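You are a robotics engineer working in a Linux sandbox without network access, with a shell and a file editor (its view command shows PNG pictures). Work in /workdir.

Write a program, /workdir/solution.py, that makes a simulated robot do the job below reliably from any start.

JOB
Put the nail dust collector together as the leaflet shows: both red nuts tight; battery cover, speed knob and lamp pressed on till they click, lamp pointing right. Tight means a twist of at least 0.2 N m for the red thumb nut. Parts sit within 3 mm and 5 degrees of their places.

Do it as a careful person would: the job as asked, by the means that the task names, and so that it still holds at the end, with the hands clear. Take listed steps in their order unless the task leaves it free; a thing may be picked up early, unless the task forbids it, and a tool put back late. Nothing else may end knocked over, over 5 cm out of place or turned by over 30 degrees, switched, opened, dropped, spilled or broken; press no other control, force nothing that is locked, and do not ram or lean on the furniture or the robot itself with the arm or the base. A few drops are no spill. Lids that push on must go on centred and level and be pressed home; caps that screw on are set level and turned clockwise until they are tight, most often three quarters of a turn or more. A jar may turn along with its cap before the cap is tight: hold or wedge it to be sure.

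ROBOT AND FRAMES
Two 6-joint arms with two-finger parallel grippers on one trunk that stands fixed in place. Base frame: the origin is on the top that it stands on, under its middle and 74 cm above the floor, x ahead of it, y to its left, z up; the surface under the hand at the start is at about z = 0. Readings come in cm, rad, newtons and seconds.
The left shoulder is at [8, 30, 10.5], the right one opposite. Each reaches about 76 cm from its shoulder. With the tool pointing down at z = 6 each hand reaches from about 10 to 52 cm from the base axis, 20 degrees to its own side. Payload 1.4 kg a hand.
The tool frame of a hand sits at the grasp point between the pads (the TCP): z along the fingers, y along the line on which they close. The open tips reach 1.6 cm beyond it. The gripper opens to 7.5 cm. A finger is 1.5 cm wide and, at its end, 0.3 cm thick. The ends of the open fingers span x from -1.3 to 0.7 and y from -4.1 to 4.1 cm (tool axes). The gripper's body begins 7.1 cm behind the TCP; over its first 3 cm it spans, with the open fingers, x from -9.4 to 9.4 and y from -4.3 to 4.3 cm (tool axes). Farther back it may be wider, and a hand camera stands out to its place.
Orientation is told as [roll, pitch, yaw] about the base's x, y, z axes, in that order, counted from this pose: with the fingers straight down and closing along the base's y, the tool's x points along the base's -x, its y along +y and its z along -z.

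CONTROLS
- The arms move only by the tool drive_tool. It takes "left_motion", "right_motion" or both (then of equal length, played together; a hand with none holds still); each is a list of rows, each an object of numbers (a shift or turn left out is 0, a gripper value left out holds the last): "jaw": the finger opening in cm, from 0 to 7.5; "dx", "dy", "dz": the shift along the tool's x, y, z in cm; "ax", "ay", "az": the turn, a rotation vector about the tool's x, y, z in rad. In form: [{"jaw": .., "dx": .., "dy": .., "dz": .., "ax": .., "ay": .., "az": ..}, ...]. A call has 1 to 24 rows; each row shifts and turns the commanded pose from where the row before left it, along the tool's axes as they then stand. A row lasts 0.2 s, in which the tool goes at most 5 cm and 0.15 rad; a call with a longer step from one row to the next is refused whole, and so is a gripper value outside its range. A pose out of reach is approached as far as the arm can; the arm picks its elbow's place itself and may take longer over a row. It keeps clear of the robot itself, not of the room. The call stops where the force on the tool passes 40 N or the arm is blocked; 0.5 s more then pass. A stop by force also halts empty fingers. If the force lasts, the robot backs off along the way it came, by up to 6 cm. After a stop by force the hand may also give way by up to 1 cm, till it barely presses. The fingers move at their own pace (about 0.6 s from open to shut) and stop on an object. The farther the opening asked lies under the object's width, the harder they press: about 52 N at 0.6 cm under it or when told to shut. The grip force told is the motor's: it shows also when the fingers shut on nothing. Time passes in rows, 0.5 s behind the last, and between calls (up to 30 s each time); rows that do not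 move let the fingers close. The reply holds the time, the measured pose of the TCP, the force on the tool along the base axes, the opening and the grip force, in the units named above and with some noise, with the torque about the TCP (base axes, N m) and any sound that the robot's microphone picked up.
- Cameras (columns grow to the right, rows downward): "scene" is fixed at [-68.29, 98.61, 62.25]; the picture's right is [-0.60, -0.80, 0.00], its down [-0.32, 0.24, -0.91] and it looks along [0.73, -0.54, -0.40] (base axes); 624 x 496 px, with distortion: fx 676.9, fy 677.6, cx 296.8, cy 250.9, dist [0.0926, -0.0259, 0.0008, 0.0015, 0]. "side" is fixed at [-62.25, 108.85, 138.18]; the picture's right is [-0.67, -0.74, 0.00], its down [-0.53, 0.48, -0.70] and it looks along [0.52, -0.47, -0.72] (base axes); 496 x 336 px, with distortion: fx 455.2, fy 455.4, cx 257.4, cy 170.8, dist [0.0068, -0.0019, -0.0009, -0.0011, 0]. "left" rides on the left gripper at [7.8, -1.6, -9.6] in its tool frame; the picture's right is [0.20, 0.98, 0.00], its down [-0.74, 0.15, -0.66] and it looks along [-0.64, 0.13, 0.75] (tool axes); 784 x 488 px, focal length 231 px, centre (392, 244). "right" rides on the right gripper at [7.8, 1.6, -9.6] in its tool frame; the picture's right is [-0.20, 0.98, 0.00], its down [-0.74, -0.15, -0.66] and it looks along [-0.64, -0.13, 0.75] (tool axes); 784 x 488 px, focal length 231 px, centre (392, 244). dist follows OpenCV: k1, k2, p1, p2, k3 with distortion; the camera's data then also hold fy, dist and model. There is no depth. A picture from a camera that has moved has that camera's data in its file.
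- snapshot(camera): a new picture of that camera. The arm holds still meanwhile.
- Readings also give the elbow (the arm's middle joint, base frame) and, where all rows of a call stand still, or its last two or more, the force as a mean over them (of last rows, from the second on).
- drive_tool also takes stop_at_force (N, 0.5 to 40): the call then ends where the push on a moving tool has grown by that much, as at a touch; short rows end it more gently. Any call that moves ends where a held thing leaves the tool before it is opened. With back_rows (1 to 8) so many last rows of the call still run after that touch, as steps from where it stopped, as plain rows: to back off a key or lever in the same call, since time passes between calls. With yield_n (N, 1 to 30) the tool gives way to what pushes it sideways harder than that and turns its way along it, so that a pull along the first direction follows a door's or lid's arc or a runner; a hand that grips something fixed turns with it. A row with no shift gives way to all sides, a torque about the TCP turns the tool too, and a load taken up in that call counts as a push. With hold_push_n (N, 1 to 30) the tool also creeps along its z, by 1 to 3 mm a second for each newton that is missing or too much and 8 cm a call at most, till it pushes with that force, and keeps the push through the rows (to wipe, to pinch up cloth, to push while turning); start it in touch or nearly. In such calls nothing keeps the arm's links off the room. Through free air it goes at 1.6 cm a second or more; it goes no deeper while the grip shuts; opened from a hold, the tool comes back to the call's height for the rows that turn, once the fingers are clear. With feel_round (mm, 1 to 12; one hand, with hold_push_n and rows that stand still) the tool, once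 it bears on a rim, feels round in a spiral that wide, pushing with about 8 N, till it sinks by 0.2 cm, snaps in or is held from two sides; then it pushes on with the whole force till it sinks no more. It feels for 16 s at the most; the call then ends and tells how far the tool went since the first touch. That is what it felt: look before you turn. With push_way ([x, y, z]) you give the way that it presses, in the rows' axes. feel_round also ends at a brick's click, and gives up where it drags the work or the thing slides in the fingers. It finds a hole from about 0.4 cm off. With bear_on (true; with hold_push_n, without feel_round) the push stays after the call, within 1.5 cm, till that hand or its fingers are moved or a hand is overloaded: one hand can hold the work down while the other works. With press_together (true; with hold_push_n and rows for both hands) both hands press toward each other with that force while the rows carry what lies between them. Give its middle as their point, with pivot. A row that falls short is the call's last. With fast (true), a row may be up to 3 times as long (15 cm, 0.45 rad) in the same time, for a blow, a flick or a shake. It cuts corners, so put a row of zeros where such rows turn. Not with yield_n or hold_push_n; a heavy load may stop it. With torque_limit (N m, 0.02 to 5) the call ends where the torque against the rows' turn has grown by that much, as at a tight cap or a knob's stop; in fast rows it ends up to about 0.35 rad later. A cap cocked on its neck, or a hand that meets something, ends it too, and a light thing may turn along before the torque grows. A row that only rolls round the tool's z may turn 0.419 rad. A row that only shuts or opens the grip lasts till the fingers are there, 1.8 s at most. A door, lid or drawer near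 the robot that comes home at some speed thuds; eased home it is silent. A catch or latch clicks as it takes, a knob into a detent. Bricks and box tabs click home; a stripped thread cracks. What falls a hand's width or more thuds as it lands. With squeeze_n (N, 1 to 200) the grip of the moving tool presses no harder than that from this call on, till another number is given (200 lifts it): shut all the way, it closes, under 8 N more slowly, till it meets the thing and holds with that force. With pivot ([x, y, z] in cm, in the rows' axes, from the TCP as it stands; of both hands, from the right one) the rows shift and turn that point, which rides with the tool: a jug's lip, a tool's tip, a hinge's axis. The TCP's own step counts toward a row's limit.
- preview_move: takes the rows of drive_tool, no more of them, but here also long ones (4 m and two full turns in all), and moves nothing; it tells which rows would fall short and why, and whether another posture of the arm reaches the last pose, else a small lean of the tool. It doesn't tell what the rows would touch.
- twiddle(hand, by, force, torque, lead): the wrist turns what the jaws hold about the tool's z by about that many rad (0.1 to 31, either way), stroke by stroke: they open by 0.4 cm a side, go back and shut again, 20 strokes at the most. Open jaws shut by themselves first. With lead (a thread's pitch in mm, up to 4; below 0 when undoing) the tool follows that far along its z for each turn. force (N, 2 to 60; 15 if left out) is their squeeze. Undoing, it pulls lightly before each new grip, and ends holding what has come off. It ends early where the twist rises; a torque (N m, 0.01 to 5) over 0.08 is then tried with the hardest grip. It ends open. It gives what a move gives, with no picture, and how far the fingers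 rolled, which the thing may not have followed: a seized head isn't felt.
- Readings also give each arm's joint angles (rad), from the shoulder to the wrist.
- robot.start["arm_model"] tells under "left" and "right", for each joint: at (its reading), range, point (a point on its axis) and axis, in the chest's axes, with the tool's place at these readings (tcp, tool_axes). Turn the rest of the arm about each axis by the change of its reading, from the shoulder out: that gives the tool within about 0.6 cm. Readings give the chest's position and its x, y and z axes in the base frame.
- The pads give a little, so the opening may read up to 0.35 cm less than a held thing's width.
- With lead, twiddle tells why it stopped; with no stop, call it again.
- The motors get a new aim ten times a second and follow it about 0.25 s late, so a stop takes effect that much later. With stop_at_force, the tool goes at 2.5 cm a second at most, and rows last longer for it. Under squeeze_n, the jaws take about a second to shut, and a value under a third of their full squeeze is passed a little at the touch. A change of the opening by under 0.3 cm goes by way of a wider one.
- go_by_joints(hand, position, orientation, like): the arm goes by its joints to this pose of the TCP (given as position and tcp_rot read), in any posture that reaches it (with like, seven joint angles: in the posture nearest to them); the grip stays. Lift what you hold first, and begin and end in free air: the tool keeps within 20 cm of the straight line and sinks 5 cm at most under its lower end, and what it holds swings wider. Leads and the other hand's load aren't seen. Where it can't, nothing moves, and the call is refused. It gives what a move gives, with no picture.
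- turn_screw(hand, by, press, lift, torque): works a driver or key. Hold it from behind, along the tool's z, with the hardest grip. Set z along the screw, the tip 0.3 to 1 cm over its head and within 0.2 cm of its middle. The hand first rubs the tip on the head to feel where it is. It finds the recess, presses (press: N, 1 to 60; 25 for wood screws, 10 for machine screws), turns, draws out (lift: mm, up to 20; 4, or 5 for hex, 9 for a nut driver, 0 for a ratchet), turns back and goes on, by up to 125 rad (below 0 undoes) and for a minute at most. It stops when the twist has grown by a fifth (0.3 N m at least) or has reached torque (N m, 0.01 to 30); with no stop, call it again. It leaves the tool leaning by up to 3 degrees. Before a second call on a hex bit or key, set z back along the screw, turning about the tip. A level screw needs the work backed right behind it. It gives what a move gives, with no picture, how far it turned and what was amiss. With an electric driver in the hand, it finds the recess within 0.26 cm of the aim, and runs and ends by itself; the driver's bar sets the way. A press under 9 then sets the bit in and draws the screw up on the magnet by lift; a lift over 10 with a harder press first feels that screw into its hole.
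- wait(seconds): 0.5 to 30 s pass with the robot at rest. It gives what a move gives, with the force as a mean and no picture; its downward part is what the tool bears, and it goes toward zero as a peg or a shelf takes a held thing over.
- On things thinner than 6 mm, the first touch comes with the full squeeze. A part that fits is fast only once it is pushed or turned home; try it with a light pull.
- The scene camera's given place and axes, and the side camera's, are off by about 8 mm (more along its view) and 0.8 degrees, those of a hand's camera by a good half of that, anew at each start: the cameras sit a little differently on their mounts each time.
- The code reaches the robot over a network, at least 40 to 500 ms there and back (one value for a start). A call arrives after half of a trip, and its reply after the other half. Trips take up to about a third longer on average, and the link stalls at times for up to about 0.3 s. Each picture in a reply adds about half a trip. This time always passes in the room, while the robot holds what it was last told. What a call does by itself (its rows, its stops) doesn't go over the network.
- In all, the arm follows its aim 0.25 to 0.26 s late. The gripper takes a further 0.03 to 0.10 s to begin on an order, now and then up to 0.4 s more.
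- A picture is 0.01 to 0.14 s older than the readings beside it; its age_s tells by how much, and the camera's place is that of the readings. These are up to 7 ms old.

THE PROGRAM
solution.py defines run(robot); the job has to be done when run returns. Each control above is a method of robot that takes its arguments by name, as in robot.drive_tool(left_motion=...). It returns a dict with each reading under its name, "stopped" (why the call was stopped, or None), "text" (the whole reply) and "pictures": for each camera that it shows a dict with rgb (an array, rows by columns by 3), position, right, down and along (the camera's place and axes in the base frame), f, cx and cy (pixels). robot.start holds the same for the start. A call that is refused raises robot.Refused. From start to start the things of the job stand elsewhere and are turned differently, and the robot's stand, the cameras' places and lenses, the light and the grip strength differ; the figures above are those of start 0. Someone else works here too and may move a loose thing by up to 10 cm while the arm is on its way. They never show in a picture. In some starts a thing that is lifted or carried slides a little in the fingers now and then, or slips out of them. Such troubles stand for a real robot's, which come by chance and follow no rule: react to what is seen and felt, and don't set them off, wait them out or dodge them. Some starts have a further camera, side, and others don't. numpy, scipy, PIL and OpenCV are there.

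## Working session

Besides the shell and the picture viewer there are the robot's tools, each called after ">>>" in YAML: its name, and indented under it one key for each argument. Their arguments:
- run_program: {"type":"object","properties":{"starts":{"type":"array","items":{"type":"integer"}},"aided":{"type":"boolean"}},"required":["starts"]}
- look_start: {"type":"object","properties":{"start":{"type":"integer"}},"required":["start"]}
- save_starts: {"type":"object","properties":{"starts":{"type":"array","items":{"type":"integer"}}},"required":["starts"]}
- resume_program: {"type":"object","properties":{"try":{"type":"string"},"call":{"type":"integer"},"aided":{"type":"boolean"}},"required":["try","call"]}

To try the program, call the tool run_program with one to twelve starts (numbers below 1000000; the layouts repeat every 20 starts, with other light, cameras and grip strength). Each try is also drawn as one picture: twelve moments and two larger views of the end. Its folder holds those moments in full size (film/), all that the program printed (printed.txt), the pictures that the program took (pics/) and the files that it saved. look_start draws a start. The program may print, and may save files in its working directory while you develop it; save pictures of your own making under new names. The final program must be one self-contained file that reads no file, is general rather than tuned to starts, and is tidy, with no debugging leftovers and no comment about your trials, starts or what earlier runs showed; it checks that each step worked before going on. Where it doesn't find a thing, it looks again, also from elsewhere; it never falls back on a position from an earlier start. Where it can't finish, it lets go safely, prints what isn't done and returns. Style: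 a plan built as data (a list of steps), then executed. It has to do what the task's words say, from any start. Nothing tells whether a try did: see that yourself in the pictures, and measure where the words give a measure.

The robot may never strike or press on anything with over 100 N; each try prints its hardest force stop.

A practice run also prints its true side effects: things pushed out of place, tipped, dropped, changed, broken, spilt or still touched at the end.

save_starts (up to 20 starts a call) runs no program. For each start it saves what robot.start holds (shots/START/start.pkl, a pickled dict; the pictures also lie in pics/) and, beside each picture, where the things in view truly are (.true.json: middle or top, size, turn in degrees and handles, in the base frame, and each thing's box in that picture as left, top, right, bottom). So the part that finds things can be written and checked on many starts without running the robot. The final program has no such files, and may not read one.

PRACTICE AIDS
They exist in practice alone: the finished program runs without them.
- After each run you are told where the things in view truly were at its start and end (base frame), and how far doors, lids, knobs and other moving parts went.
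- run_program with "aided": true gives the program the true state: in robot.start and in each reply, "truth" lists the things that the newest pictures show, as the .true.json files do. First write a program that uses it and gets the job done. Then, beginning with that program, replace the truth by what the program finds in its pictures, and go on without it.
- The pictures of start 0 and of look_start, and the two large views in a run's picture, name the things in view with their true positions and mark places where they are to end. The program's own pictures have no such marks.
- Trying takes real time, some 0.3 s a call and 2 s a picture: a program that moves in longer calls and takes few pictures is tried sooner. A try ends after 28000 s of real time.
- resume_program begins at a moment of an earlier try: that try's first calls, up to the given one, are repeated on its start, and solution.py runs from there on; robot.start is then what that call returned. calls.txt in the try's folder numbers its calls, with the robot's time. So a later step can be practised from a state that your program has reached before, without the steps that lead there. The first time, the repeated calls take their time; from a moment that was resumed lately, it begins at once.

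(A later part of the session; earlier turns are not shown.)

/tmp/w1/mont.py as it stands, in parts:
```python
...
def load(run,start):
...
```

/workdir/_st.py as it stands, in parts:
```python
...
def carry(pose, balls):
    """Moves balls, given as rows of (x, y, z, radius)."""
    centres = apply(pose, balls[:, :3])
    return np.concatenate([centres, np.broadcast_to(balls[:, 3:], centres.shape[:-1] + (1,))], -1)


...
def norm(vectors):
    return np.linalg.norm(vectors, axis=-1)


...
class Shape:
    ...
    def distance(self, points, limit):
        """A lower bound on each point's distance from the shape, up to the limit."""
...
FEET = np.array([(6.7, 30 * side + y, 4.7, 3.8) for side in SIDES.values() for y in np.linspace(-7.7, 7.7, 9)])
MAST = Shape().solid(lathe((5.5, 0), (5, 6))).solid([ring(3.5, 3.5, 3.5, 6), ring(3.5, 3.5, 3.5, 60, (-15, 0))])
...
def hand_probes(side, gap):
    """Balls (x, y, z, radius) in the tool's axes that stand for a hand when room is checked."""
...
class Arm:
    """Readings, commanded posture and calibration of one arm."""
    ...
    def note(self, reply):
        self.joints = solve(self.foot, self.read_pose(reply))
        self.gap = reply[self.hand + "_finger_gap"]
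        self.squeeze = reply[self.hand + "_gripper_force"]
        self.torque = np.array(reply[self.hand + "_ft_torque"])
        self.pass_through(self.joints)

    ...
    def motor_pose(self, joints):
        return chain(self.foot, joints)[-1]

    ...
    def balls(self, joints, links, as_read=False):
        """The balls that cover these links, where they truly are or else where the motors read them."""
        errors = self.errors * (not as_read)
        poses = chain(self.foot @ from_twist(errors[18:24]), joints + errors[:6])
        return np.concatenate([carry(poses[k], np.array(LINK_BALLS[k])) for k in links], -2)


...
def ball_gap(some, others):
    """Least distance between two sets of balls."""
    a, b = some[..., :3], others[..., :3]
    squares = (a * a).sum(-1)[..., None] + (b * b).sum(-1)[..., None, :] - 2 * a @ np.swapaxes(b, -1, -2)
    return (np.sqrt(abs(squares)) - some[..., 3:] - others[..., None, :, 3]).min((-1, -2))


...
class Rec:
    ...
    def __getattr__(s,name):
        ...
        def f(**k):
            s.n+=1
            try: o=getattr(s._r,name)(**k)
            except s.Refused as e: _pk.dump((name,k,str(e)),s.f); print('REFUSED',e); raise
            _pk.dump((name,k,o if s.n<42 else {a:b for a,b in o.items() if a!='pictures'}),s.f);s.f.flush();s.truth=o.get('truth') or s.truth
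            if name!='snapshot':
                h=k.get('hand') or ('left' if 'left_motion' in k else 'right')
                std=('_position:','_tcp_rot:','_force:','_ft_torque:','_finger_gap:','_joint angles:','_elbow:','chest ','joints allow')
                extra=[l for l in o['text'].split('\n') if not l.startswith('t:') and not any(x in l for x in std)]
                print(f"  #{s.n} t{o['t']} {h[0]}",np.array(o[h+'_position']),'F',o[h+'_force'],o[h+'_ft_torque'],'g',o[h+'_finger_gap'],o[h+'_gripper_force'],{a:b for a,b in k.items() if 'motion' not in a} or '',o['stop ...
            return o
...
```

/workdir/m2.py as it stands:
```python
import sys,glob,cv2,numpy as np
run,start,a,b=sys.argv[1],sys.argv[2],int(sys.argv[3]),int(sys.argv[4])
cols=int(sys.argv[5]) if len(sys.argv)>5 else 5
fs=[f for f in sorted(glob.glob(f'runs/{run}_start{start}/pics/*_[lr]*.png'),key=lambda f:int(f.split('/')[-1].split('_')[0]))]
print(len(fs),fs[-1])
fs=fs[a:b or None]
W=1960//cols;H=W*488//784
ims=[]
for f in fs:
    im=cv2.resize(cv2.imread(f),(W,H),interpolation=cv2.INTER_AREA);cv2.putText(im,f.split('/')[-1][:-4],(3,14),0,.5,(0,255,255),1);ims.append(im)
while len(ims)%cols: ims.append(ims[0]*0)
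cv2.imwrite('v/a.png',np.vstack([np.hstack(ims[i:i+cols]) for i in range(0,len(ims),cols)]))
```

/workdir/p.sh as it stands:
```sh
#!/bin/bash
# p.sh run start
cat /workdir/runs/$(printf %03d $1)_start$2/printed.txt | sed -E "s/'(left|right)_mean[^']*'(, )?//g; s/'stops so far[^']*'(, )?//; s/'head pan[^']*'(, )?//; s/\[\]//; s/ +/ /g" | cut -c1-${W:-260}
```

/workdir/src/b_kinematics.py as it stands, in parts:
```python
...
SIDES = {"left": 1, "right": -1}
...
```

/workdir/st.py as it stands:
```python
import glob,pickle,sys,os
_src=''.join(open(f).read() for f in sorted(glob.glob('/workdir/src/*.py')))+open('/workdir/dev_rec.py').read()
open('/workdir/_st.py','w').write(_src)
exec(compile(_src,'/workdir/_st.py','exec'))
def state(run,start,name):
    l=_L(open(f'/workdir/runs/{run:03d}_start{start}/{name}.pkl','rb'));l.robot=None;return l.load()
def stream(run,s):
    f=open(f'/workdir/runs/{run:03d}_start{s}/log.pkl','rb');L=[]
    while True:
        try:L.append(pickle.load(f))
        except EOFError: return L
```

```bash
cd /workdir && W=260 bash p.sh 35 111 | awk '/STATE s6/{f=1} /STATE s7/{f=0} f' | grep -v "^ #" | awk '/ ins /{k++; if(k>8 && k%8) next} /PICK/{k=0} /look/&&k>3{next} {print}' | cut -c1-210 | head -70
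```

```text
STATE s6 call 337
 > filter PICK left 14 0 1.0 T[-38.01 -10.59] z-5.20 yaw-5 tilt0
 look #342 nudge [-0.01 0.00 -0.04 0.23 -0.12 -0.09] filter 0.59/0.59/1562[-0.20 -0.01 -0.00 0.01 0.00 -8.22]
 look #344 nudge [-0.05 0.01 -0.01 -0.01 -0.13 -0.11] filter 0.72/0.65/1934[ 0.03 0.11 -0.00 0.00 0.00 -0.06]| grille 0.93/0.71/178
 look #346 nudge [-0.04 0.01 -0.00 -0.08 -0.10 -0.06] filter 0.72/0.58/2122| grille 0.88/0.50/51
 look #350 nudge [ 0.01 0.02 0.02 -0.07 0.01 0.02] filter 0.74/0.61/2033[-0.07 0.02 -0.05 -0.04 0.22 0.14]| grille 0.92/0.71/110
 look #353 nudge [ 0.10 -0.08 0.05 -0.14 -0.08 -0.04] housing 0.86/0.89/775| filter 0.75/0.61/2055[-0.10 -0.10 -0.05 0.11 -0.31 0.07]| fan 0.97/0.69/60| cover 0.80/0.75/130| lamp 0.94/0.82/38
 look #355 nudge [ 0.08 0.03 -0.01 0.03 0.12 -0.05] housing 0.94/0.86/779| filter 0.77/0.57/1999[-0.10 0.09 -0.03 -0.10 0.28 0.02]| battery 0.80/0.47/49
 > filter ins [-0.15 0.19 3.49 -0.18] [ 0.04 -0.00] [ 0.00 0.00 0.00] 0.1 False T[-3.42 0.27] z3.50 yaw-180 tilt0
 > filter ins [-0.10 0.11 3.17 -0.22] [ 0.04 -0.00] [ 0.10 -0.10 0.10] 0.1 False T[-3.41 0.17] z3.30 yaw-180 tilt0
 look #359 nudge [ 0.07 0.08 -0.03 -0.09 0.12 -0.03] housing 0.94/0.85/865| filter 0.72/0.56/2000[-0.05 0.08 0.02 0.10 0.15 -0.04]| battery 0.78/0.40/48
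 > filter ins [-0.17 0.11 3.17 -0.15] [ 0.04 -0.00] [ 0.18 -0.16 0.22] 0.1 True T[-3.51 0.16] z3.20 yaw-180 tilt0
 > filter ins [ 0.11 0.06 3.13 0.19] [ 0.04 -0.00] [ 0.30 -0.22 0.30] 0.1 True T[-3.20 -0.01] z3.20 yaw-180 tilt0
 > filter ins [ 0.03 -0.12 3.05 0.17] [-0.00 -0.04] [ 0.26 -0.26 0.20] 0.1 True T[-3.29 -0.12] z3.10 yaw-180 tilt1
 > filter ins [ 0.08 -0.07 3.00 0.19] [-0.04 0.04] [ 0.24 -0.21 0.10] 0.1 True T[-3.19 -0.11] z2.90 yaw-180 tilt1
 > filter ins [ 0.18 0.02 2.85 0.19] [-0.00 0.08] [ 0.18 -0.15 -0.00] 0.1 False T[-3.10 -0.00] z2.70 yaw-180 tilt2
 > filter ins [ 0.08 0.02 2.60 0.15] [-0.00 0.08] [ 0.08 -0.12 -0.11] 0.1 False T[-3.20 -0.01] z2.30 yaw-180 tilt3
 > filter ins [-0.02 0.05 1.33 -0.21] [-0.04 -0.00] [ 0.20 -0.06 -0.42] 0.1 True T[-3.29 -0.02] z0.00 yaw-179 tilt11
 > filter ins [ 0.32 0.07 1.50 -0.57] [-0.04 -0.20] [ 0.01 -0.26 -0.51] 0.1 True T[-3.29 -0.02] z0.10 yaw-180 tilt10
 > filter ins [ 0.01 -0.14 1.40 -0.33] [-0.16 -0.12] [-0.25 -0.40 0.26] 0.1 True T[-3.79 -0.07] z0.00 yaw-180 tilt11
 > filter ins [-0.05 0.08 1.43 -0.12] [-0.08 0.32] [-0.21 -0.40 0.17] 0.1 True T[-3.70 0.04] z0.00 yaw-180 tilt11
place filter: the filter does not go in
 > filter PICK left 14 0 1.0 T[-29.84 -10.98] z-5.20 yaw-84 tilt0
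 look #414 nudge [-0.02 0.03 -0.05 0.14 0.02 -0.01] housing 0.82/0.55/1486| filter 0.64/0.55/1572| grille 0.80/0.54/209| fan 0.84/0.73/249| nut 0.77/0.50/65
 look #416 nudge [-0.01 0.03 -0.02 0.12 0.03 0.03] housing 0.72/0.47/1216| filter 0.74/0.58/1926| grille 0.87/0.48/132
 look #418 nudge [ 0.02 0.00 -0.01 0.00 0.03 0.06] housing 0.70/0.57/1057| filter 0.74/0.57/2153| grille 0.84/0.53/132
 look #422 nudge [-0.02 -0.01 0.00 0.28 0.09 0.10] housing 0.71/0.43/1153| filter 0.73/0.60/2075[ 0.03 -0.05 -0.00 -0.40 0.12 -0.13]| grille 0.86/0.41/27
 look #424 nudge [ 0.20 -0.08 0.03 -0.10 0.14 0.07] housing 0.87/0.92/707[ 0.05 0.04 -0.00 -0.00 0.00 -0.32]| filter 0.76/0.60/2057[-0.26 -0.10 -0.10 0.15 0.04 -0.05]| fan 0.92/0.84/58[-0.04 -0.04 -0.00 -0.00 -
 look #426 nudge [ 0.02 0.06 -0.00 0.06 0.07 -0.08] housing 0.94/0.86/778| filter 0.76/0.57/2081[ 0.09 0.11 0.04 -0.16 0.02 0.13]| battery 0.77/0.44/42
 > filter ins [-0.11 0.10 3.40 0.28] [ 0.04 0.00] [ 0.00 0.00 0.00] 0.1 False T[-2.20 0.07] z3.30 yaw-180 tilt1
 > filter ins [-0.09 0.01 3.18 0.12] [ 0.04 0.00] [ 0.08 -0.05 -0.15] 0.1 False T[-2.10 0.08] z3.20 yaw-180 tilt0
 look #430 nudge [ 0.01 0.06 -0.03 -0.01 0.10 -0.09] housing 0.91/0.83/863| filter 0.73/0.56/2052[-0.00 0.01 0.05 -0.04 0.02 0.02]| battery 0.78/0.32/44
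 > filter ins [-0.10 0.03 3.20 0.08] [ 0.04 0.00] [ 0.15 -0.06 -0.22] 0.1 True T[-2.10 0.08] z3.20 yaw-180 tilt0
 > filter ins [ 0.13 0.03 3.08 -0.12] [ 0.08 0.00] [ 0.23 -0.07 -0.26] 0.1 False T[-1.89 0.00] z3.00 yaw-180 tilt1
 > filter ins [ 0.08 -0.04 3.05 -0.26] [ 0.08 0.00] [ 0.20 -0.09 -0.20] 0.1 True T[-1.98 -0.11] z2.90 yaw-180 tilt1
 > filter ins [ 0.10 0.06 2.97 -0.00] [ 0.04 0.08] [ 0.20 -0.07 -0.06] 0.1 True T[-1.89 0.00] z2.80 yaw-180 tilt2
 > filter ins [-0.00 -0.02 2.95 -0.06] [-0.00 -0.08] [ 0.17 -0.06 -0.06] 0.1 True T[-1.98 -0.11] z2.70 yaw-180 tilt2
 > filter ins [ 0.10 0.01 2.92 -0.03] [-0.00 0.12] [ 0.17 -0.09 -0.02] 0.1 True T[-1.89 0.00] z2.70 yaw-180 tilt2
 > filter ins [-0.16 0.01 2.91 0.09] [-0.16 -0.04] [ 0.06 -0.08 0.05] 0.1 True T[-2.19 -0.03] z2.60 yaw-180 tilt2
 > filter ins [-0.11 -0.10 3.11 0.22] [ 0.04 -0.24] [ 0.04 -0.15 -0.13] 0.1 True T[-2.18 -0.13] z2.90 yaw-180 tilt1
 > filter ins [-0.08 0.03 3.29 -0.01] [-0.28 0.16] [ 0.12 -0.17 -0.25] 0.1 True T[-2.19 -0.03] z3.10 yaw-180 tilt1
place filter: the filter does not go in
 > filter PICK left 14 0 1.0 T[-29.79 -10.47] z-5.20 yaw-84 tilt0
 look #477 nudge [ 0.05 0.02 -0.04 0.11 -0.05 0.05] housing 0.68/0.69/1210| filter 0.73/0.55/1956| grille 0.79/0.55/149
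 look #479 nudge [-0.04 0.03 -0.03 0.07 -0.02 0.04] housing 0.72/0.51/1225| filter 0.72/0.55/1931[-0.09 -0.02 0.00 -0.00 0.00 0.05]| grille 0.81/0.48/140
 look #481 nudge [ 0.09 0.03 -0.01 0.03 -0.06 -0.03] housing 0.71/0.62/1053| filter 0.71/0.59/2203| grille 0.85/0.52/136
 look #487 nudge [-0.05 -0.01 -0.01 0.21 0.01 0.09] housing 0.72/0.46/1182| filter 0.72/0.59/2138[ 0.21 -0.06 0.06 -0.22 0.18 -0.03]| grille 0.89/0.40/27
 look #489 nudge [ 0.08 -0.05 0.01 -0.13 -0.06 -0.06] housing 0.86/0.92/679| filter 0.74/0.57/2130[-0.08 -0.05 -0.03 0.11 -0.16 0.09]| fan 0.94/0.88/55| cover 0.81/0.77/132
 look #491 nudge [ 0.00 -0.01 0.03 0.16 0.09 -0.01] housing 0.94/0.88/768| filter 0.73/0.59/2108[ 0.05 0.01 -0.03 -0.25 0.16 -0.07]| battery 0.79/0.43/46
 > filter ins [ 0.07 0.19 3.54 0.10] [ 0.04 -0.00] [ 0.00 0.00 0.00] 0.1 False T[-1.91 0.20] z3.60 yaw-180 tilt0
 > filter ins [ 0.00 0.07 3.31 -0.03] [ 0.04 -0.00] [-0.02 -0.11 -0.06] 0.1 False T[-2.10 0.08] z3.30 yaw-180 tilt0
 look #495 nudge [ 0.04 0.04 -0.02 0.09 0.04 -0.08] housing 0.94/0.85/796| filter 0.72/0.57/2100[-0.05 0.05 0.07 -0.22 0.08 0.11]| battery 0.79/0.37/46
 > filter ins [-0.05 0.09 3.35 0.05] [ 0.04 -0.00] [ 0.00 -0.14 -0.04] 0.1 True T[-2.10 0.08] z3.30 yaw-180 tilt0
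 > filter ins [ 0.17 0.02 3.39 -0.05] [ 0.08 -0.00] [ 0.05 -0.19 -0.07] 0.1 True T[-1.89 0.00] z3.30 yaw-180 tilt0
 > filter ins [ 0.03 -0.11 3.30 -0.09] [-0.00 -0.04] [ 0.00 -0.20 -0.04] 0.1 True T[-1.98 -0.11] z3.30 yaw-180 tilt0
 > filter ins [ 0.04 -0.08 3.32 -0.15] [ 0.04 0.04] [-0.01 -0.16 0.01] 0.1 True T[-1.98 -0.11] z3.30 yaw-180 tilt0
 > filter ins [ 0.23 0.03 3.28 0.11] [ 0.08 0.08] [-0.01 -0.10 0.09] 0.1 True T[-1.79 0.01] z3.30 yaw-180 tilt0
 > filter ins [-0.01 0.06 3.36 0.21] [-0.04 -0.00] [-0.09 -0.07 0.03] 0.1 True T[-1.99 -0.01] z3.30 yaw-180 tilt0
 > filter ins [ 0.16 0.29 3.34 0.02] [ 0.16 0.16] [-0.09 -0.13 -0.10] 0.1 True T[-1.82 0.31] z3.30 yaw-180 tilt1
 > filter ins [-0.00 -0.20 3.23 -0.22] [-0.20 0.16] [ 0.10 -0.37 -0.26] 0.1 True T[-1.97 -0.21] z3.30 yaw-180 tilt0
 > filter ins [-0.20 -0.33 3.30 0.04] [-0.24 -0.24] [-0.02 -0.27 -0.28] 0.1 True T[-2.16 -0.32] z3.30 yaw-180 tilt1
place filter: the filter does not go in
 > filter PICK left 14 0 1.0 T[-29.90 -10.28] z-5.20 yaw-84 tilt0
 look #541 nudge [ 0.04 -0.01 -0.02 0.17 -0.05 0.13] housing 0.70/0.54/1229| filter 0.73/0.55/1898| grille 0.85/0.47/139
 look #543 nudge [ 0.03 0.01 0.00 0.11 0.07 -0.00] housing 0.71/0.48/1216| filter 0.71/0.58/1936[ 0.18 -0.01 0.00 -0.00 0.00 0.08]| grille 0.87/0.47/135
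 look #545 nudge [ 0.02 0.00 -0.01 -0.03 -0.03 0.12] housing 0.71/0.62/1017| filter 0.76/0.59/2124[-0.05 0.01 0.00 -0.00 0.00 -0.06]| grille 0.86/0.52/135
 look #549 nudge [-0.05 0.01 0.03 0.14 0.13 0.03] housing 0.71/0.47/1142| filter 0.76/0.60/2072[ 0.03 -0.01 -0.02 -0.24 0.25 0.03]| grille 0.88/0.43/32
 look #551 nudge [ 0.08 -0.05 0.02 -0.15 -0.04 -0.03] housing 0.86/0.89/702| filter 0.77/0.58/2069[-0.08 -0.05 -0.03 0.12 -0.12 0.08]| fan 0.92/0.88/65| cover 0.80/0.73/137
 look #553 nudge [ 0.01 0.01 0.01 0.10 0.04 0.00] housing 0.96/0.86/772| filter 0.75/0.57/2063[ 0.03 0.04 0.01 -0.18 0.11 -0.02]| battery 0.78/0.45/42
 > filter ins [-0.12 0.17 3.62 0.33] [ 0.04 0.00] [ 0.00 0.00 0.00] 0.1 False T[-1.91 0.20] z3.50 yaw-180 tilt1
```

```bash
cd /workdir && python lk.py 35 111 342,344,414,426 1; for s in 104 108 112 113 114 115 116 117 118 119 124 111; do echo -n "$s: "; bash p.sh 35 $s | awk '/STATE s6/{f=1} /STATE s7/{f=0} f' | grep -o " filter [01]\.[0-9]*" | awk '{printf "%s ",$2}'; echo; done; grep -n -A16 "def filter_shape" src/c_shapes.py; sed -n '/^class View/,/^def calibrate_mount/p' src/e_vision.py
```

```text
104: 0.93 0.92 0.93 0.93 0.86 0.85 0.84 0.75 
108: 0.89 0.92 0.92 0.90 0.87 0.87 0.78 0.74 
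112: 0.81 0.84 0.86 0.86 0.86 0.76 0.69 0.66 
113: 0.92 0.88 0.89 0.86 0.88 0.89 0.83 0.82 
114: 0.90 0.86 0.88 0.89 0.87 0.86 0.74 0.70 
115: 0.86 0.86 0.88 0.87 0.85 0.82 0.76 0.74 
116: 0.91 0.92 0.92 0.91 0.90 0.89 0.73 0.65 
117: 0.94 0.92 0.88 0.89 0.86 0.87 0.78 0.74 
118: 0.90 0.87 0.87 0.88 0.88 0.84 0.81 0.72 
119: 0.85 0.86 0.85 0.86 0.84 0.82 0.66 0.68 
124: 0.90 0.89 0.90 0.88 0.82 0.84 0.75 0.74 
111: 0.59 0.72 0.72 0.74 0.75 0.77 0.72 0.74 0.70 0.55 0.15 0.20 0.23 0.20 0.09 0.65 0.64 0.74 0.74 0.73 0.76 0.76 0.73 0.69 0.74 0.71 0.71 0.70 0.71 0.71 0.66 0.75 0.73 0.72 0.71 0.72 0.74 0.73 0.72 0.74 0.69 0.74 0.74 0.75 0.72 0.74 0.72 0.73 0.73 0.71 0.76 0.76 0.77 0.75 0.76 0.75 0.72 0.68 0.73 0.73 0.72 0.72 0.74 0.75 0.76 0.83 0.86 0.83 0.87 0.86 0.68 0.65 
166:def filter_shape():
167-    shape = Shape(0.4).body(box(10.17, 6.19, 0, 1.17), foot=1).body(box(2.43, 0.49, 1.17, 2.47), foot=0)
168-    for side in (-1, 1):
169-        shape.loop(ring(9.65, 2.53, 0, 1.17, (0, side * 3.14)))
170-    return shape.paint("teal", (-9.9, -5, 5, 9.9), (-5.9, 0, 5.9), 1.2)
171-
172-
173-def grille_shape():
174-    shape = Shape(0.4).body(box(10.65, 6.68, 0, 0.39, 0.32)).body(cushion(1.98, 0.5, 0.39, 1.76, 0.28, 0.25), 0.7, foot=0)
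175-    return shape.paint("copper", (-10.2, -5, 5, 10.2), (-6.3, 0, 6.3), 0.4)
176-
177-
178-def battery_shape():
179-    return Shape().body(cushion(1.81, 3.47, 0, 2.27, 0.33, 0.28)).paint("blue", (-1.2, 1.2), (-2.8, 0, 2.8), 2.25)
180-
181-
182-def cover_shape():
class View:
    """One picture of a hand camera, with the state of the arms when it was taken."""

    def __init__(self, arm, picture, arms):
        self.arm, self.rgb, self.focal = arm, picture["rgb"], picture["f"]
        self.centre = np.array([picture["cx"], picture["cy"]]) - 0.5
        self.size = np.array(self.rgb.shape[1::-1])
        self.joints = arm.joints
        self.play, self.nudge = arm.play, np.zeros(6)
        self.own_hand = hand_solids(arm.gap)
        self.balls = np.vstack([each.balls(each.joints, [k for k in LINK_BALLS if k < 6 or each is not arm]) for each in arms])
        table = apply(inv(self.camera), lattice(np.arange(5, 68, 3.0), np.arange(-60, 61, 3.0), [0]))
        table = sample(self.rgb, self.project(table)[None])[0][~self.hides(table)]
        self.table_tone = float(np.log(np.median(table if len(table) > 20 else self.rgb) + 5))

    @property
    def tool(self):
        return self.arm.model(self.joints, self.play) @ from_twist(self.nudge)

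    @property
    def camera(self):
        return self.tool @ self.arm.mount

    def tones(self):
        """The picture on a scale on which equal contrasts give equal steps."""
        return cv2.LUT(self.rgb, np.log(np.arange(256, dtype=np.float32) + 60))

    def project(self, points):
        return points[..., :2] / np.maximum(points[..., 2:], 0.01) * self.focal + self.centre

    def rays(self, pixels):
        return unit(np.c_[(pixels - self.centre) / self.focal, np.ones(len(pixels))])

    def hides(self, points, bodies=()):
        """Which points (in the camera's axes) lie outside the picture, or behind the robot or the bodies."""
        tool = self.tool
        camera = tool @ self.arm.mount
        hidden = (abs(self.project(points) - self.centre) > self.size / 2 - 5).any(1)
        hidden |= (ray_gap(np.zeros(3), points, apply(inv(camera), self.balls[:, :3])) < self.balls[:, 3]).any(1)
        for shape, pose in [(s, tool @ p) for s, p in self.own_hand] + list(bodies):
            into = inv(pose) @ camera
            hidden |= shape.hides(into[:3, 3], apply(into, points), 0.1)
        return hidden

    def shows(self, points, bodies):
        """How sharply each point of the base frame shows."""
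        points = apply(inv(self.camera), points)
        return ~self.hides(points, bodies) / np.maximum(norm(points), 25) ** 2

    def trace(self, shape, index, pose):
        """Pixels, unit normals and weights of edge samples, and how a twist moves them along the normals."""
        points, tangents = apply(pose, shape.points[index]), shape.tangents[index] @ pose[:3, :3].T
        depth = points[:, 2:]
        along = (tangents[:, :2] * depth - points[:, :2] * tangents[:, 2:]) * self.focal / depth ** 2
        normals = unit(along)[:, ::-1] * [-1, 1]
        slope = np.c_[normals, -(normals * points[:, :2]).sum(1) / depth[:, 0]] * self.focal / depth @ pose[:3, :3]
        return (self.project(points), normals, shape.weights[index] * norm(along),
                np.c_[slope, np.cross(shape.points[index], slope)])

    def sight(self, shape, pose, doubt, hides):
        """Fits the shape's edges near this pose, whose twist has the covariance `doubt`."""
        def showing(at):
            index = shape.facing(inv(at)[:3, 3])
            return index[~hides(apply(at, shape.points[index]))]

        index = showing(pose)
        if len(index) < 12:
            return None
        tones = self.tones()
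        twist = self.hunt(tones, shape, index, pose, doubt)
        index = showing(pose @ from_twist(twist))
        if len(index) < 12:
            return None
        tones = cv2.GaussianBlur(tones, (0, 0), 0.7)
        for reach in (4, 3, 2.5, 2.5, 2.5):
            pixels, normals, lengths, slopes = self.trace(shape, index, pose @ from_twist(twist))
            offsets, strengths = nearest_edges(tones, pixels, normals, reach)
            weights = 0.4 * lengths * strengths / (1 + (3 * offsets / reach) ** 2) ** 2
            info = slopes.T @ (slopes * weights[:, None])
            pull = slopes.T @ (weights * offsets) + info @ twist
            twist = np.linalg.solve(info + inv(2 * doubt), pull)
        match = np.average(strengths * (abs(offsets) < 1), weights=lengths)
        return Sighting(twist, info, pull, match, self.tint(shape, pose @ from_twist(twist), hides), lengths.sum())

    def tint(self, shape, pose, hides):
        """How well the colour at the shape's spots fits; 0.5 if none of them shows."""
        spots = apply(pose, shape.spots)
        showing = ~hides(spots)
        if not showing.any():
            return 0.5
        return likeness(shape.colour, sample(self.rgb, self.project(spots[None, showing])), self.table_tone).mean()

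    def hunt(self, tones, shape, index, pose, doubt):
        """The twist, among many drawn from the doubt, under which most edges run as expected."""
        random = np.random.default_rng(0)
        index = random.permutation(index)[:160]
        pixels, normals, lengths, slopes = self.trace(shape, index, pose)
        blur = np.sqrt(np.average(((slopes @ doubt) * slopes).sum(1), weights=lengths))
        low = np.clip(pixels.min(0) - 6 * blur - 10, 0, self.size - 20).astype(int)
        high = np.clip(pixels.max(0) + 6 * blur + 10, low + 20, self.size).astype(int)
        tones = tones[low[1]:high[1], low[0]:high[0]]
        doubled = np.c_[normals[:, 0] ** 2 - normals[:, 1] ** 2, 2 * normals.prod(1)].astype(np.float32)
        root = np.linalg.cholesky(doubt)
        best, width = np.zeros((1, 6)), 1.6
        while blur * width > 0.9:
            draws = np.vstack([best, best[random.integers(len(best), size=700)] + width * random.normal(size=(700, 6))])
            points = apply((pose @ from_twist(draws @ root.T)).astype(np.float32), shape.points[index].astype(np.float32))
            found = sample(edge_field(tones, np.clip(blur * width / 4, 0.9, 3.5), 0.015), self.project(points) - low)
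            agreement = np.maximum(np.einsum("dpk,pk->dp", found, doubled), 0) ** 2
            score = agreement @ lengths / lengths.sum() - 0.002 * (draws ** 2).sum(1)
            best, width = draws[np.argsort(-score)[:15]], width / 2.2
        return root @ best[0]


def nearest_edges(tones, pixels, normals, reach):
    """Offset along each normal to the likeliest edge within reach, and how sure that edge is."""
    steps = np.arange(-reach - 1, reach + 1.01, 0.5)
    across = pixels[:, None] + steps[:, None] * normals[:, None]
    along = normals[:, None, ::-1] * [1, -1]
    lanes = [sample(tones, across + k * along) for k in (-1.3, 0, 1.3)]
    profile = sum(lanes) / 3
    lengthwise = norm(lanes[2] - lanes[0])[:, 1:-1] / 2.6
    contrast = np.maximum(norm(profile[:, 2:] - profile[:, :-2]), 1e-6) / 0.035
    parallel = (contrast * 0.035 > 2 * lengthwise)[:, 1:-1]
    before, here, after = contrast[:, :-2], contrast[:, 1:-1], contrast[:, 2:]
    offsets = steps[2:-2] + np.clip(0.25 * (before - after) / np.minimum(before - 2 * here + after, -1e-6), -0.5, 0.5)
    peaks = np.where((here > before) & (here >= after) & parallel, here, 0)
    best = np.arange(len(pixels)), (peaks / (peaks + 2) * np.exp(-(steps[2:-2] / reach) ** 2)).argmax(1)
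    return offsets[best], peaks[best] ** 2 / (peaks[best] ** 2 + 1)


def calibrate_mount(views):
```

View /workdir/v/a.png

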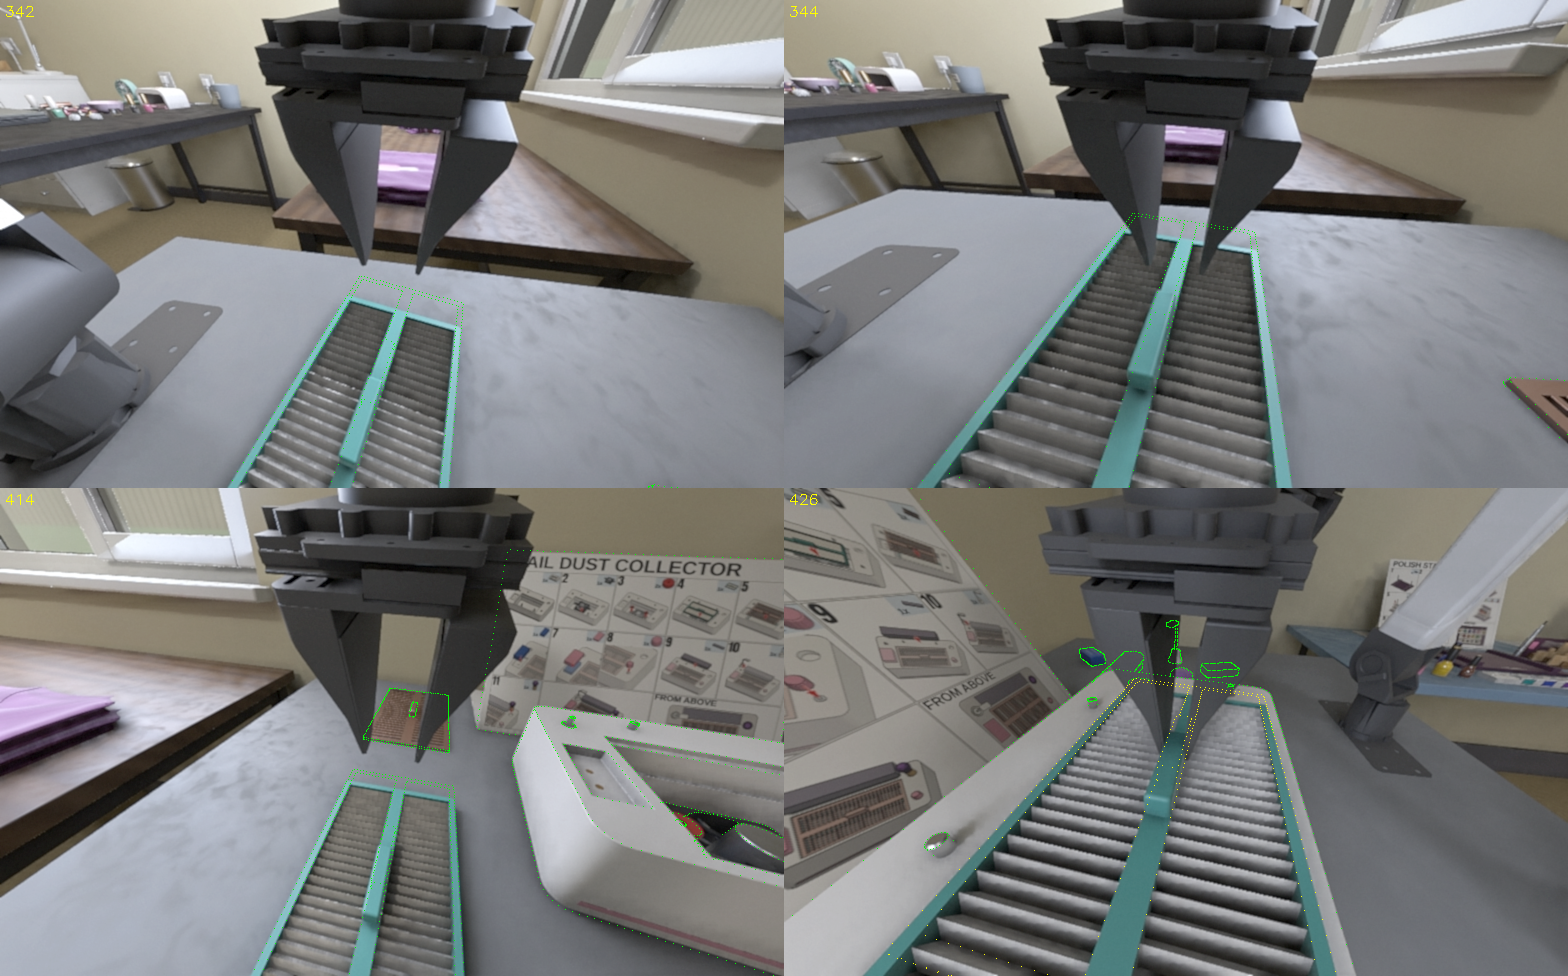

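```bash
cd /workdir && show(){ W=${4:-200} bash p.sh 35 $1 | grep -v " ins " | grep -m1 -B$3 -A0 "$2"; echo; }; show 111 "first nut is not" 4; show 119 "first nut is not" 5; show 119 "second nut is not" 4; show 124 "second nut is not" 4; show 117 "something is in" 6; W=200 bash p.sh 35 118 | awk '/STATE s12/{f=1} f' | head -24
cat > t53.py <<'EOF'
import glob,re
rows=[]
for f in sorted(glob.glob('runs/03[0135]_start*/printed.txt')):
    L=open(f).read().split('\n')
    for i,l in enumerate(L):
        m=re.match(r'\s+> (.*) PICK',l)
        if m:
            key=m.group(1).split()[-1];looks=[x for x in L[i+1:i+25] if x.startswith(' look')][:2]
            v=[max([tuple(map(float,y)) for y in re.findall(rf' {key} ([\d.]+)/([\d.]+)/(\d+)',x)],key=lambda t:t[2],default=None) for x in looks]
            rows.append((f[5:-12],key,v))
print(len(rows),sum(r[2][0] is None for r in rows if r[2]))
for r in rows:
    if r[2] and r[2][0] and r[2][0][0]<=.6: print(*r)
EOF
python t53.py
```

```text
 #70 t125.6 r [ 15.88 -14.76 13.65] F [1.4, 0.2, -0.1] [-0.03, -0.03, -0.03] g 4.29 0.0 
 look #71 nudge [-0.00 -0.01 -0.01 0.04 -0.07 -0.21] housing 0.82/0.69/1704| filter 0.99/0.50/41| fan 0.61/0.94/486[ 0.06 -0.03 0.02 0.00 -0.02 0.16]| nut 0.75/0.92/148
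 #72 t127.9 r [ 15.57 -15.00 4.57] F [-0.4, -0.3, 1.5] [-0.07, -0.02, -0.02] g 4.29 0.0 
 look #73 nudge [-0.06 0.02 -0.05 -0.09 -0.06 -0.13] housing 0.81/0.95/1289| fan 0.64/0.58/150| nut 0.04/0.01/206
place first nut: the first nut is not where it should be

 #114 t218.3 r [ 39.23 -36.70 2.51] F [0.2, 0.7, 1.1] [0.01, 0.04, 0.0] g 4.27 0.0 
 look #115 nudge [ 0.06 0.03 0.07 0.11 -0.06 -0.05] housing 0.51/0.50/172| cover 0.92/0.92/100| battery 0.84/0.26/198| brush 0.81/0.93/356| rest 0.79/0.94/196| knob 0.80/0.93/115| nut 0.63/0.84/209
 #116 t220.0 r [ 39.00 -36.94 2.05] F [-4.6, 0.3, 0.8] [-0.02, 0.02, -0.08] g 4.27 0.0 
 #117 t221.1 r [ 38.99 -36.93 1.92] F [0.7, 0.2, 1.3] [-0.01, -0.02, 0.02] g 0.0 43.8 {'squeeze_n': 200} 
 #118 t222.6 r [ 39.02 -36.80 3.58] F [-0.2, -0.1, -1.0] [-0.01, -0.05, 0.02] g 0.0 43.4 
place first nut: the first nut is not where it should be

 #329 t596.1 r [ 37.55 -34.51 13.45] F [-0.7, 0.6, -0.2] [0.0, 0.05, -0.01] g 4.37 0.0 
 look #330 nudge [-0.00 0.06 -0.04 -0.07 -0.03 -0.03] housing 0.92/0.98/1324| cover 0.85/0.87/281| battery 0.88/0.50/92| brush 0.73/0.94/249| rest 0.83/0.86/650| knob 0.87/0.50/26| nut 0.06/0.02/139| 
 #331 t598.6 r [ 38.17 -35.34 4.60] F [-0.2, 0.9, 0.5] [0.01, -0.02, 0.01] g 4.37 0.0 
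 look #332 nudge [ 0.03 0.06 0.02 0.03 -0.03 0.04] housing 0.88/0.99/636| cover 0.85/0.78/187| brush 0.68/0.94/437| rest 0.90/0.95/613| nut 0.06/0.01/198
place second nut: the second nut is not where it should be

 #244 t468.8 l [18.72 -4.02 13.72] F [0.8, -0.5, 0.6] [0.01, 0.01, 0.0] g 4.36 0.0 
 look #245 nudge [ 0.05 0.05 0.01 -0.08 0.13 -0.00] housing 0.98/0.50/13| battery 0.89/0.80/113| brush 0.44/0.96/154| rest 0.86/0.94/790| nut 0.73/0.95/161| lamp 0.90/0.93/63
 #246 t471.3 l [15.40 -4.91 5.83] F [1.2, -0.5, 0.4] [0.03, -0.04, 0.02] g 4.36 0.1 
 look #247 nudge [ 0.03 0.04 -0.09 -0.19 -0.04 -0.09] brush 0.63/0.93/450| rest 0.87/0.93/666| nut 0.02/0.01/202
place second nut: the second nut is not where it should be

 #71 t137.9 l [ 16.31 -17.07 11.10] F [-0.5, 1.9, -0.7] [-0.01, 0.0, -0.05] g 4.26 0.1 
 look #72 nudge [-0.02 0.03 -0.02 -0.01 -0.05 0.04] housing 0.84/0.57/677| grille 0.84/0.19/34| battery 0.88/0.88/226| knob 0.80/0.61/51| nut 0.95/0.98/208| nut 0.92/0.21/131| lamp 0.68/0.81/61
 #73 t141.9 l [ 10.32 -18.19 7.15] F [-1.1, 4.9, -0.4] [-0.02, -0.02, 0.04] g 4.26 0.1 ["left hand out of reach, approached as far as the arm can: row 12 (row 12: the arm would meet the robot's body; 
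 look #74 nudge [ 0.06 -0.01 -0.00 0.04 -0.04 0.12] housing 0.85/0.50/42| battery 0.91/0.90/192| nut 0.76/0.94/172| nut 0.89/0.19/126| lamp 0.74/0.55/64
 #75 t143.4 l [ 10.33 -18.26 7.09] F [-1.4, 2.8, -0.6] [-0.05, 0.0, -0.01] g 4.26 0.0 ["left hand out of reach, approached as far as the arm can: row 1 (row 1: the arm would meet the robot's body; sho
 #76 t145.1 l [ 9.85 -16.49 10.13] F [1.2, -0.9, 0.5] [-0.04, -0.01, -0.03] g 4.26 0.0 
place first nut: something is in the left arm's way

STATE s12 call 546
 > lamp PICK right 8 0 2.22 T[-22.02 39.64] z-8.59 yaw101 tilt0
 #547 t965.6 r [ 55.51 -54.24 13.51] F [5.2, -2.2, -0.4] [-0.14, -0.38, -0.03] g 5.64 0.0 
 #548 t966.6 r [ 56.66 -54.86 14.18] F [-28.1, 10.2, -15.8] [-0.16, -0.57, -0.04] g 5.64 0.2 
press on lamp: something is in the right arm's way
 > lamp PICK right 8 0 2.22 T[-22.02 39.64] z-8.59 yaw101 tilt0
 #549 t969.4 r [ 53.87 -53.57 8.73] F [-0.4, -0.1, 0.3] [-0.02, -0.02, 0.01] g 5.64 0.0 
 #550 t970.3 r [ 53.40 -53.56 5.96] F [9.1, -3.0, 2.6] [-0.02, 0.1, -0.05] g 5.64 0.1 
press on lamp: something is in the right arm's way
 > lamp PICK right 8 0 2.22 T[-22.02 39.64] z-8.59 yaw101 tilt0
 #551 t971.9 r [ 53.45 -53.52 5.56] F [10.1, -3.0, 2.5] [-0.01, 0.08, -0.02] g 4.04 0.1 
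 look #552 nudge [ 0.01 0.02 0.03 -0.09 0.02 0.00] lamp 0.86/0.32/320[ 0.12 0.59 0.00 0.00 -0.00 -0.26]
 #553 t975.2 r [ 47.03 -51.15 5.02] F [3.1, -1.1, 1.1] [0.05, 0.03, -0.01] g 4.04 0.0 
 look #554 nudge [-0.06 -0.16 -0.02 0.06 -0.18 -0.00] lamp 0.92/0.50/661[-0.14 -0.31 -0.00 -0.00 -0.00 0.11]
 #555 t977.6 r [ 44.29 -52.98 3.50] F [-9.4, 5.2, -0.8] [-0.03, -0.02, -0.08] g 4.04 0.0 
 look #556 nudge [-0.11 -0.10 -0.07 0.13 -0.25 0.01] lamp 0.95/0.22/596[ 0.01 -0.12 -0.00 -0.00 -0.00 -0.04]
 #557 t979.0 r [ 44.13 -52.93 3.24] F [4.0, -1.5, -0.7] [0.02, -0.02, 0.03] g 4.04 0.1 
 #558 t979.9 r [ 44.02 -52.89 3.27] F [-1.4, 0.2, -1.6] [0.0, 0.02, 0.0] g 4.04 0.0 
 #559 t980.8 r [ 44.12 -52.94 3.40] F [-1.5, 0.3, -1.3] [0.03, -0.07, -0.03] g 4.04 0.0 
 #560 t981.7 r [ 44.23 -53.03 3.55] F [2.7, -1.5, -0.2] [0.05, -0.02, 0.0] g 4.04 0.0 
 #561 t982.8 r [ 44.19 -53.07 3.54] F [0.7, -0.8, 0.4] [0.01, -0.02, -0.01] g 2.0 59.1 {'squeeze_n': 200} 
 #562 t984.3 r [ 44.01 -53.11 5.05] F [-6.0, 2.7, -1.9] [-0.04, -0.04, 0.02] g 2.0 58.6 
 look #563 nudge [-0.00 -0.01 0.01 0.03 0.02 0.02] housing 0.70/0.50/4| lamp 0.96/0.20/521[ 0.02 -0.15 -0.02 -0.45 -0.39 -0.40]
 #564 t989.6 r [46.96 -8.65 23.35] F [2.7, -0.2, 1.0] [-0.05, 0.01, 0.03] g 2.0 59.2 
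658 9
030_start53 fan [(0.6, 0.93, 1004.0), (0.68, 0.86, 1161.0)]
030_start67 brush [(0.55, 0.94, 235.0), (0.66, 0.93, 270.0)]
031_start68 fan [(0.55, 0.88, 1395.0), (0.63, 0.86, 1150.0)]
031_start71 nut [(0.02, 0.01, 144.0), (0.02, 0.01, 203.0)]
031_start71 filter [(0.6, 0.59, 1546.0), (0.72, 0.65, 1877.0)]
031_start74 nut [(0.02, 0.01, 143.0), (0.04, 0.01, 187.0)]
031_start78 rest [(0.6, 0.47, 763.0), (0.86, 0.69, 707.0)]
033_start78 fan [(0.6, 0.92, 1171.0), (0.72, 0.86, 1214.0)]
033_start87 brush [(0.57, 0.94, 230.0), (0.5, 0.93, 248.0)]
033_start99 nut [(0.05, 0.02, 140.0), (0.08, 0.02, 198.0)]
035_start108 brush [(0.05, 0.01, 281.0), (0.09, 0.0, 285.0)]
035_start111 filter [(0.59, 0.59, 1562.0), (0.72, 0.65, 1934.0)]
035_start119 nut [(0.58, 0.5, 117.0), (0.62, 0.5, 171.0)]
035_start119 nut [(0.06, 0.02, 139.0), (0.06, 0.01, 198.0)]
```

```bash
cd /workdir && cat src/b_kinematics.py; cat > t54.py <<'EOF'
exec(open('st.py').read())
import re
for d in sorted(glob.glob('runs/0[23]*_start*/printed.txt')):
    txt=open(d).read()
    if "robot's body" not in txt or not os.path.exists(d[:-11]+'log.pkl'): continue
    run,s=int(d[5:8]),int(d[14:-12])
    try: S=stream(run,s)
    except Exception as e: continue
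    if not isinstance(S[0],dict): continue
    k=0
    for n,x in enumerate(S[1:],1):
        if isinstance(x[2],dict) and "robot's body" in x[2]['text']:
            h='left' if 'left_motion' in x[1] else 'right';a=Arm(h,S[0]);a.note(x[2]);j=a.joints[None]
            out=[]
            for L in (1,2,3,5,6):
                b=a.balls(j,(L,),True)[0];g=MAST.distance(b[:,:3],30)-b[:,3];i=g.argmin();out.append(f"L{L} {g[i]:.1f} z{b[i,2]:.0f} r{norm(b[i,:2])-b[i,3]:.1f}")
            b=carry(a.motor_pose(j),hand_probes(SIDES[h],a.gap))[0];g=MAST.distance(b[:,:3],30)-b[:,3];i=g.argmin()
            k+=1
            if k<3: print(run,s,n,h,len(x[1][h+'_motion']),re.findall(r"row \d+: the arm would meet[^)]*",x[2]['text'])[-1].replace("the arm would meet the robot's body; ",''),'|'.join(out),f"P {g[i]:.1f}")
EOF
python t54.py
```

```text
# ---------------------------------------------------------------- kinematics

SIDES = {"left": 1, "right": -1}
LINKS = shift(*np.array([[0, 0, 0], [2, 0, 0], [0, 0, 26.4], [-6, 0, 24.5], [0, 0, 7.4], [0, 0, 0],
                         [4.4, 0, 16.63]]).T)
AXES = (Z, Y, Y, Y, X, Z)
LOWEST = np.array([-2.58, -1.535, 0.47, -1.535, -1.535, -2.059])
HIGHEST = np.array([2.58, 2.059, 3.054, 1.535, 1.535, 2.059])
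STIFFNESS = np.array([80, 80, 80, 10, 10, 10])
DOWN = turn(Y, np.pi)


def chain(foot, joints, links=LINKS):
    """The poses of the six joints and of the tool."""
    poses = [foot]
    for link, axis, angle in zip(links, AXES, np.moveaxis(joints, -1, 0)):
        poses.append(poses[-1] @ link @ turn(axis, angle))
    return poses[1:] + [poses[-1] @ links[6]]


def posture(swing, reach, height, lean, roll, spin):
    """Joint angles for a wrist at this reach and height from the foot; NaN if too far."""
    upper, fore = LINKS[2, Z, 3], norm(LINKS[3, :3, 3])
    x = reach - LINKS[1, X, 3] - LINKS[4, Z, 3] * np.sin(lean)
    z = height + LINKS[4, Z, 3] * np.cos(lean)
    cosine = (x * x + z * z - upper ** 2 - fore ** 2) / (2 * upper * fore)
    bend = np.arccos(np.where(abs(cosine) < 1, cosine, np.nan))
    shoulder = np.arctan2(x, z) - np.arctan2(fore * np.sin(bend), upper + fore * cosine)
    elbow = bend - np.arctan2(LINKS[3, X, 3], LINKS[3, Z, 3])
    return np.stack(np.broadcast_arrays(swing, shoulder, elbow, np.pi - lean - shoulder - elbow, roll, spin), -1)


def solve(foot, tool):
    """Joint angles at which the motors read this tool pose."""
    wrist = inv(foot) @ tool @ inv(LINKS[6])
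    x, y, z = np.moveaxis(wrist[..., :3, 3], -1, 0)
    swing = np.arctan2(y, x)
    m = turn(Z, -swing) @ wrist
    return posture(swing, np.hypot(x, y), z, np.arctan2(m[..., X, Z], -m[..., Z, Z]),
                   np.arcsin(np.clip(-m[..., Y, Z], -1, 1)), np.arctan2(m[..., Y, X], m[..., Y, Y]))


def stretch(joints):
    """How near the arm is to straight, where a small shift of the tool turns the joints far."""
    return np.maximum(0.8 - joints[..., 2], 0)


def withdrawn(joints, up, back, top_pitch):
    """This posture with the wrist raised and drawn in; the hand leans outwards where it has to."""
    x, y, z = np.moveaxis(chain(np.eye(4), joints)[4][..., :3, 3], -1, 0)
    swing, shoulder, elbow, pitch, roll, spin = np.moveaxis(joints, -1, 0)
    moved = posture(swing, np.hypot(x, y) - back, z + up, np.pi - shoulder - elbow - pitch, roll, spin)
    moved[..., 3] = np.minimum(moved[..., 3], np.maximum(pitch, top_pitch(moved)))
    return moved


def windup(joints, lever, force):
    """How far each joint's aim must lead for the tool to push down with this force at a point of its own."""
    *poses, tool = chain(np.eye(4), joints)
    point = apply(tool, [lever])[0]
    return [np.cross(point - pose[:3, 3], [0, 0, -force / 100]) @ pose[:3, axis] for pose, axis in zip(poses, AXES)] / STIFFNESS


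28 44 99 right 9 row 8: short by 0.4 cm and 0.0 rad L1 20.6 z36 r22.3|L2 25.2 z38 r26.2|L3 25.6 z18 r45.1|L5 26.6 z16 r40.0|L6 23.9 z17 r28.1 P 24.1
28 47 426 left 6 row 5: short by 0.6 cm and 0.0 rad L1 17.9 z35 r18.4|L2 22.6 z38 r23.2|L3 25.6 z23 r49.2|L5 26.6 z19 r44.1|L6 25.2 z12 r45.1 P 27.9
28 47 428 left 4 row 1: short by 0.6 cm and 0.0 rad L1 17.9 z35 r18.4|L2 22.6 z38 r23.2|L3 25.6 z23 r49.2|L5 26.6 z19 r44.1|L6 25.2 z12 r45.1 P 27.9
35 117 73 left 15 row 12: short by 0.6 cm and 0.0 rad L1 11.1 z30 r9.8|L2 11.5 z34 r8.7|L3 13.9 z23 r17.6|L5 14.5 z18 r18.6|L6 9.1 z12 r13.8 P 11.1
35 117 75 left 5 row 1: short by 0.6 cm and 0.0 rad L1 11.0 z30 r9.7|L2 11.5 z34 r8.7|L3 14.0 z23 r17.7|L5 14.5 z18 r18.6|L6 9.2 z12 r13.8 P 11.2
```

```bash
cd /workdir && cat > t55.py <<'EOF'
exec(open('st.py').read())
import re
for d in sorted(glob.glob('runs/0[23]*_start*/printed.txt')):
    txt=open(d).read()
    if "would meet" not in txt and 'other arm' not in txt or not os.path.exists(d[:-11]+'log.pkl'): continue
    run,s=int(d[5:8]),int(d[14:-12])
    try: S=stream(run,s)
    except Exception as e: continue
    if not isinstance(S[0],dict): continue
    k=0
    for n,x in enumerate(S[1:],1):
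        if isinstance(x[2],dict) and "would meet" in x[2]['text']:
            h='left' if 'left_motion' in x[1] else 'right';a=Arm(h,S[0]);a.note(x[2]);j=a.joints[None]
            b=carry(a.motor_pose(j),hand_probes(SIDES[h],a.gap))[0]
            g=np.array([ball_gap(b[i:i+1],FEET) for i in range(len(b))]);i=g.argmin()
            k+=1
            if k<2: print(run,s,n,h,re.findall(r"the arm would meet([^)]*)",x[2]['text'])[-1],'feet',round(g[i],2),b[i],hand_probes(SIDES[h],a.gap)[i],'mast',round((MAST.distance(b[:,:3],30)-b[:,3]).min(),1))
EOF
python t55.py; ls runs/034_start108/pics | grep png | awk -F_ '{print $1}' | sort -n | uniq | awk '$1>190 && $1<330' | tr '\n' ' '; python - <<'EOF'
import glob
fs=sorted(glob.glob('/workdir/runs/034_start108/pics/*_[lr]*.png'));print([ (i,f[-13:]) for i,f in enumerate(fs) if 190<int(f.split('/')[-1][:3])<200 or 320<int(f.split('/')[-1][:3])<335])
EOF
```

```text
28 41 511 right  the other arm; short by 2.1 cm and 0.052 rad feet 23.67 [ 30.76 -21.45  21.88   2.10] [  8.40   1.70 -10.30   2.10] mast 27.9
28 44 78 right  the other arm; short by 0.7 cm and 0.017 rad feet 15.06 [ 22.06 -23.30  18.92   2.10] [  8.40   1.70 -10.30   2.10] mast 25.8
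28 45 505 right  the other arm; short by 2.6 cm and 0.087 rad feet 31.07 [ 39.45 -25.79  21.86   2.10] [  8.40   1.70 -10.30   2.10] mast 27.9
28 46 201 right  the other arm; short by 2.5 cm and 0.052 rad feet 27.47 [ 35.49 -18.44  21.14   2.10] [  8.40   1.70 -10.30   2.10] mast 27.9
28 47 426 left  the robot's body; short by 0.6 cm and 0.0 rad feet 0.03 [  5.80  41.42   4.92   0.00] [ 0.46  3.61  1.60  0.00] mast 27.9
35 117 73 left  the robot's body; short by 0.6 cm and 0.0 rad feet 0.24 [ 10.25 -20.86   6.00   0.00] [ 0.46 -2.39  1.60  0.00] mast 11.1
206 232 235 237 239 243 245 247 252 254 258 260 265 267 271 274 278 280 286 288 290 294 296 302 305 307 309 313 315 317 325 329 [(79, '/325_left.png'), (80, '/329_left.png'), (81, '/332_left.png')]
```

```bash
cd /workdir && python m2.py 034 108 50 80 6; python - <<'EOF'
import json,glob
for f in sorted(glob.glob('/workdir/runs/034_start108/pics/*_[lr]*.json'))[50:80]:
    j=json.load(open(f));print(f[-14:-5],[round(x) for x in j['position']],end='; ')
EOF
```

```text
191 runs/034_start108/pics/838_left.png
/232_left [19, 24, 17]; /235_left [9, 8, 24]; /237_left [8, 8, 15]; /239_left [3, 24, 27]; 243_right [25, 4, 38]; 245_right [6, -23, 27]; 247_right [3, -24, 27]; /252_left [-3, -8, 24]; /254_left [-3, -6, 16]; /258_left [-2, -8, 24]; /260_left [-2, -7, 17]; /265_left [-2, -7, 20]; /267_left [-2, -7, 17]; /271_left [-5, -7, 22]; /274_left [-5, -6, 15]; /278_left [-4, -8, 22]; /280_left [-4, -7, 16]; /286_left [2, 2, 24]; /288_left [3, 2, 15]; /290_left [3, 2, 13]; /294_left [3, 2, 14]; /296_left [10, 0, 14]; /302_left [11, 0, 15]; /305_left [12, 1, 23]; /307_left [12, 1, 15]; /309_left [12, 1, 13]; /313_left [12, 1, 14]; /315_left [19, 11, 26]; /317_left [19, 12, 18]; /325_left [19, 12, 16]; 
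```

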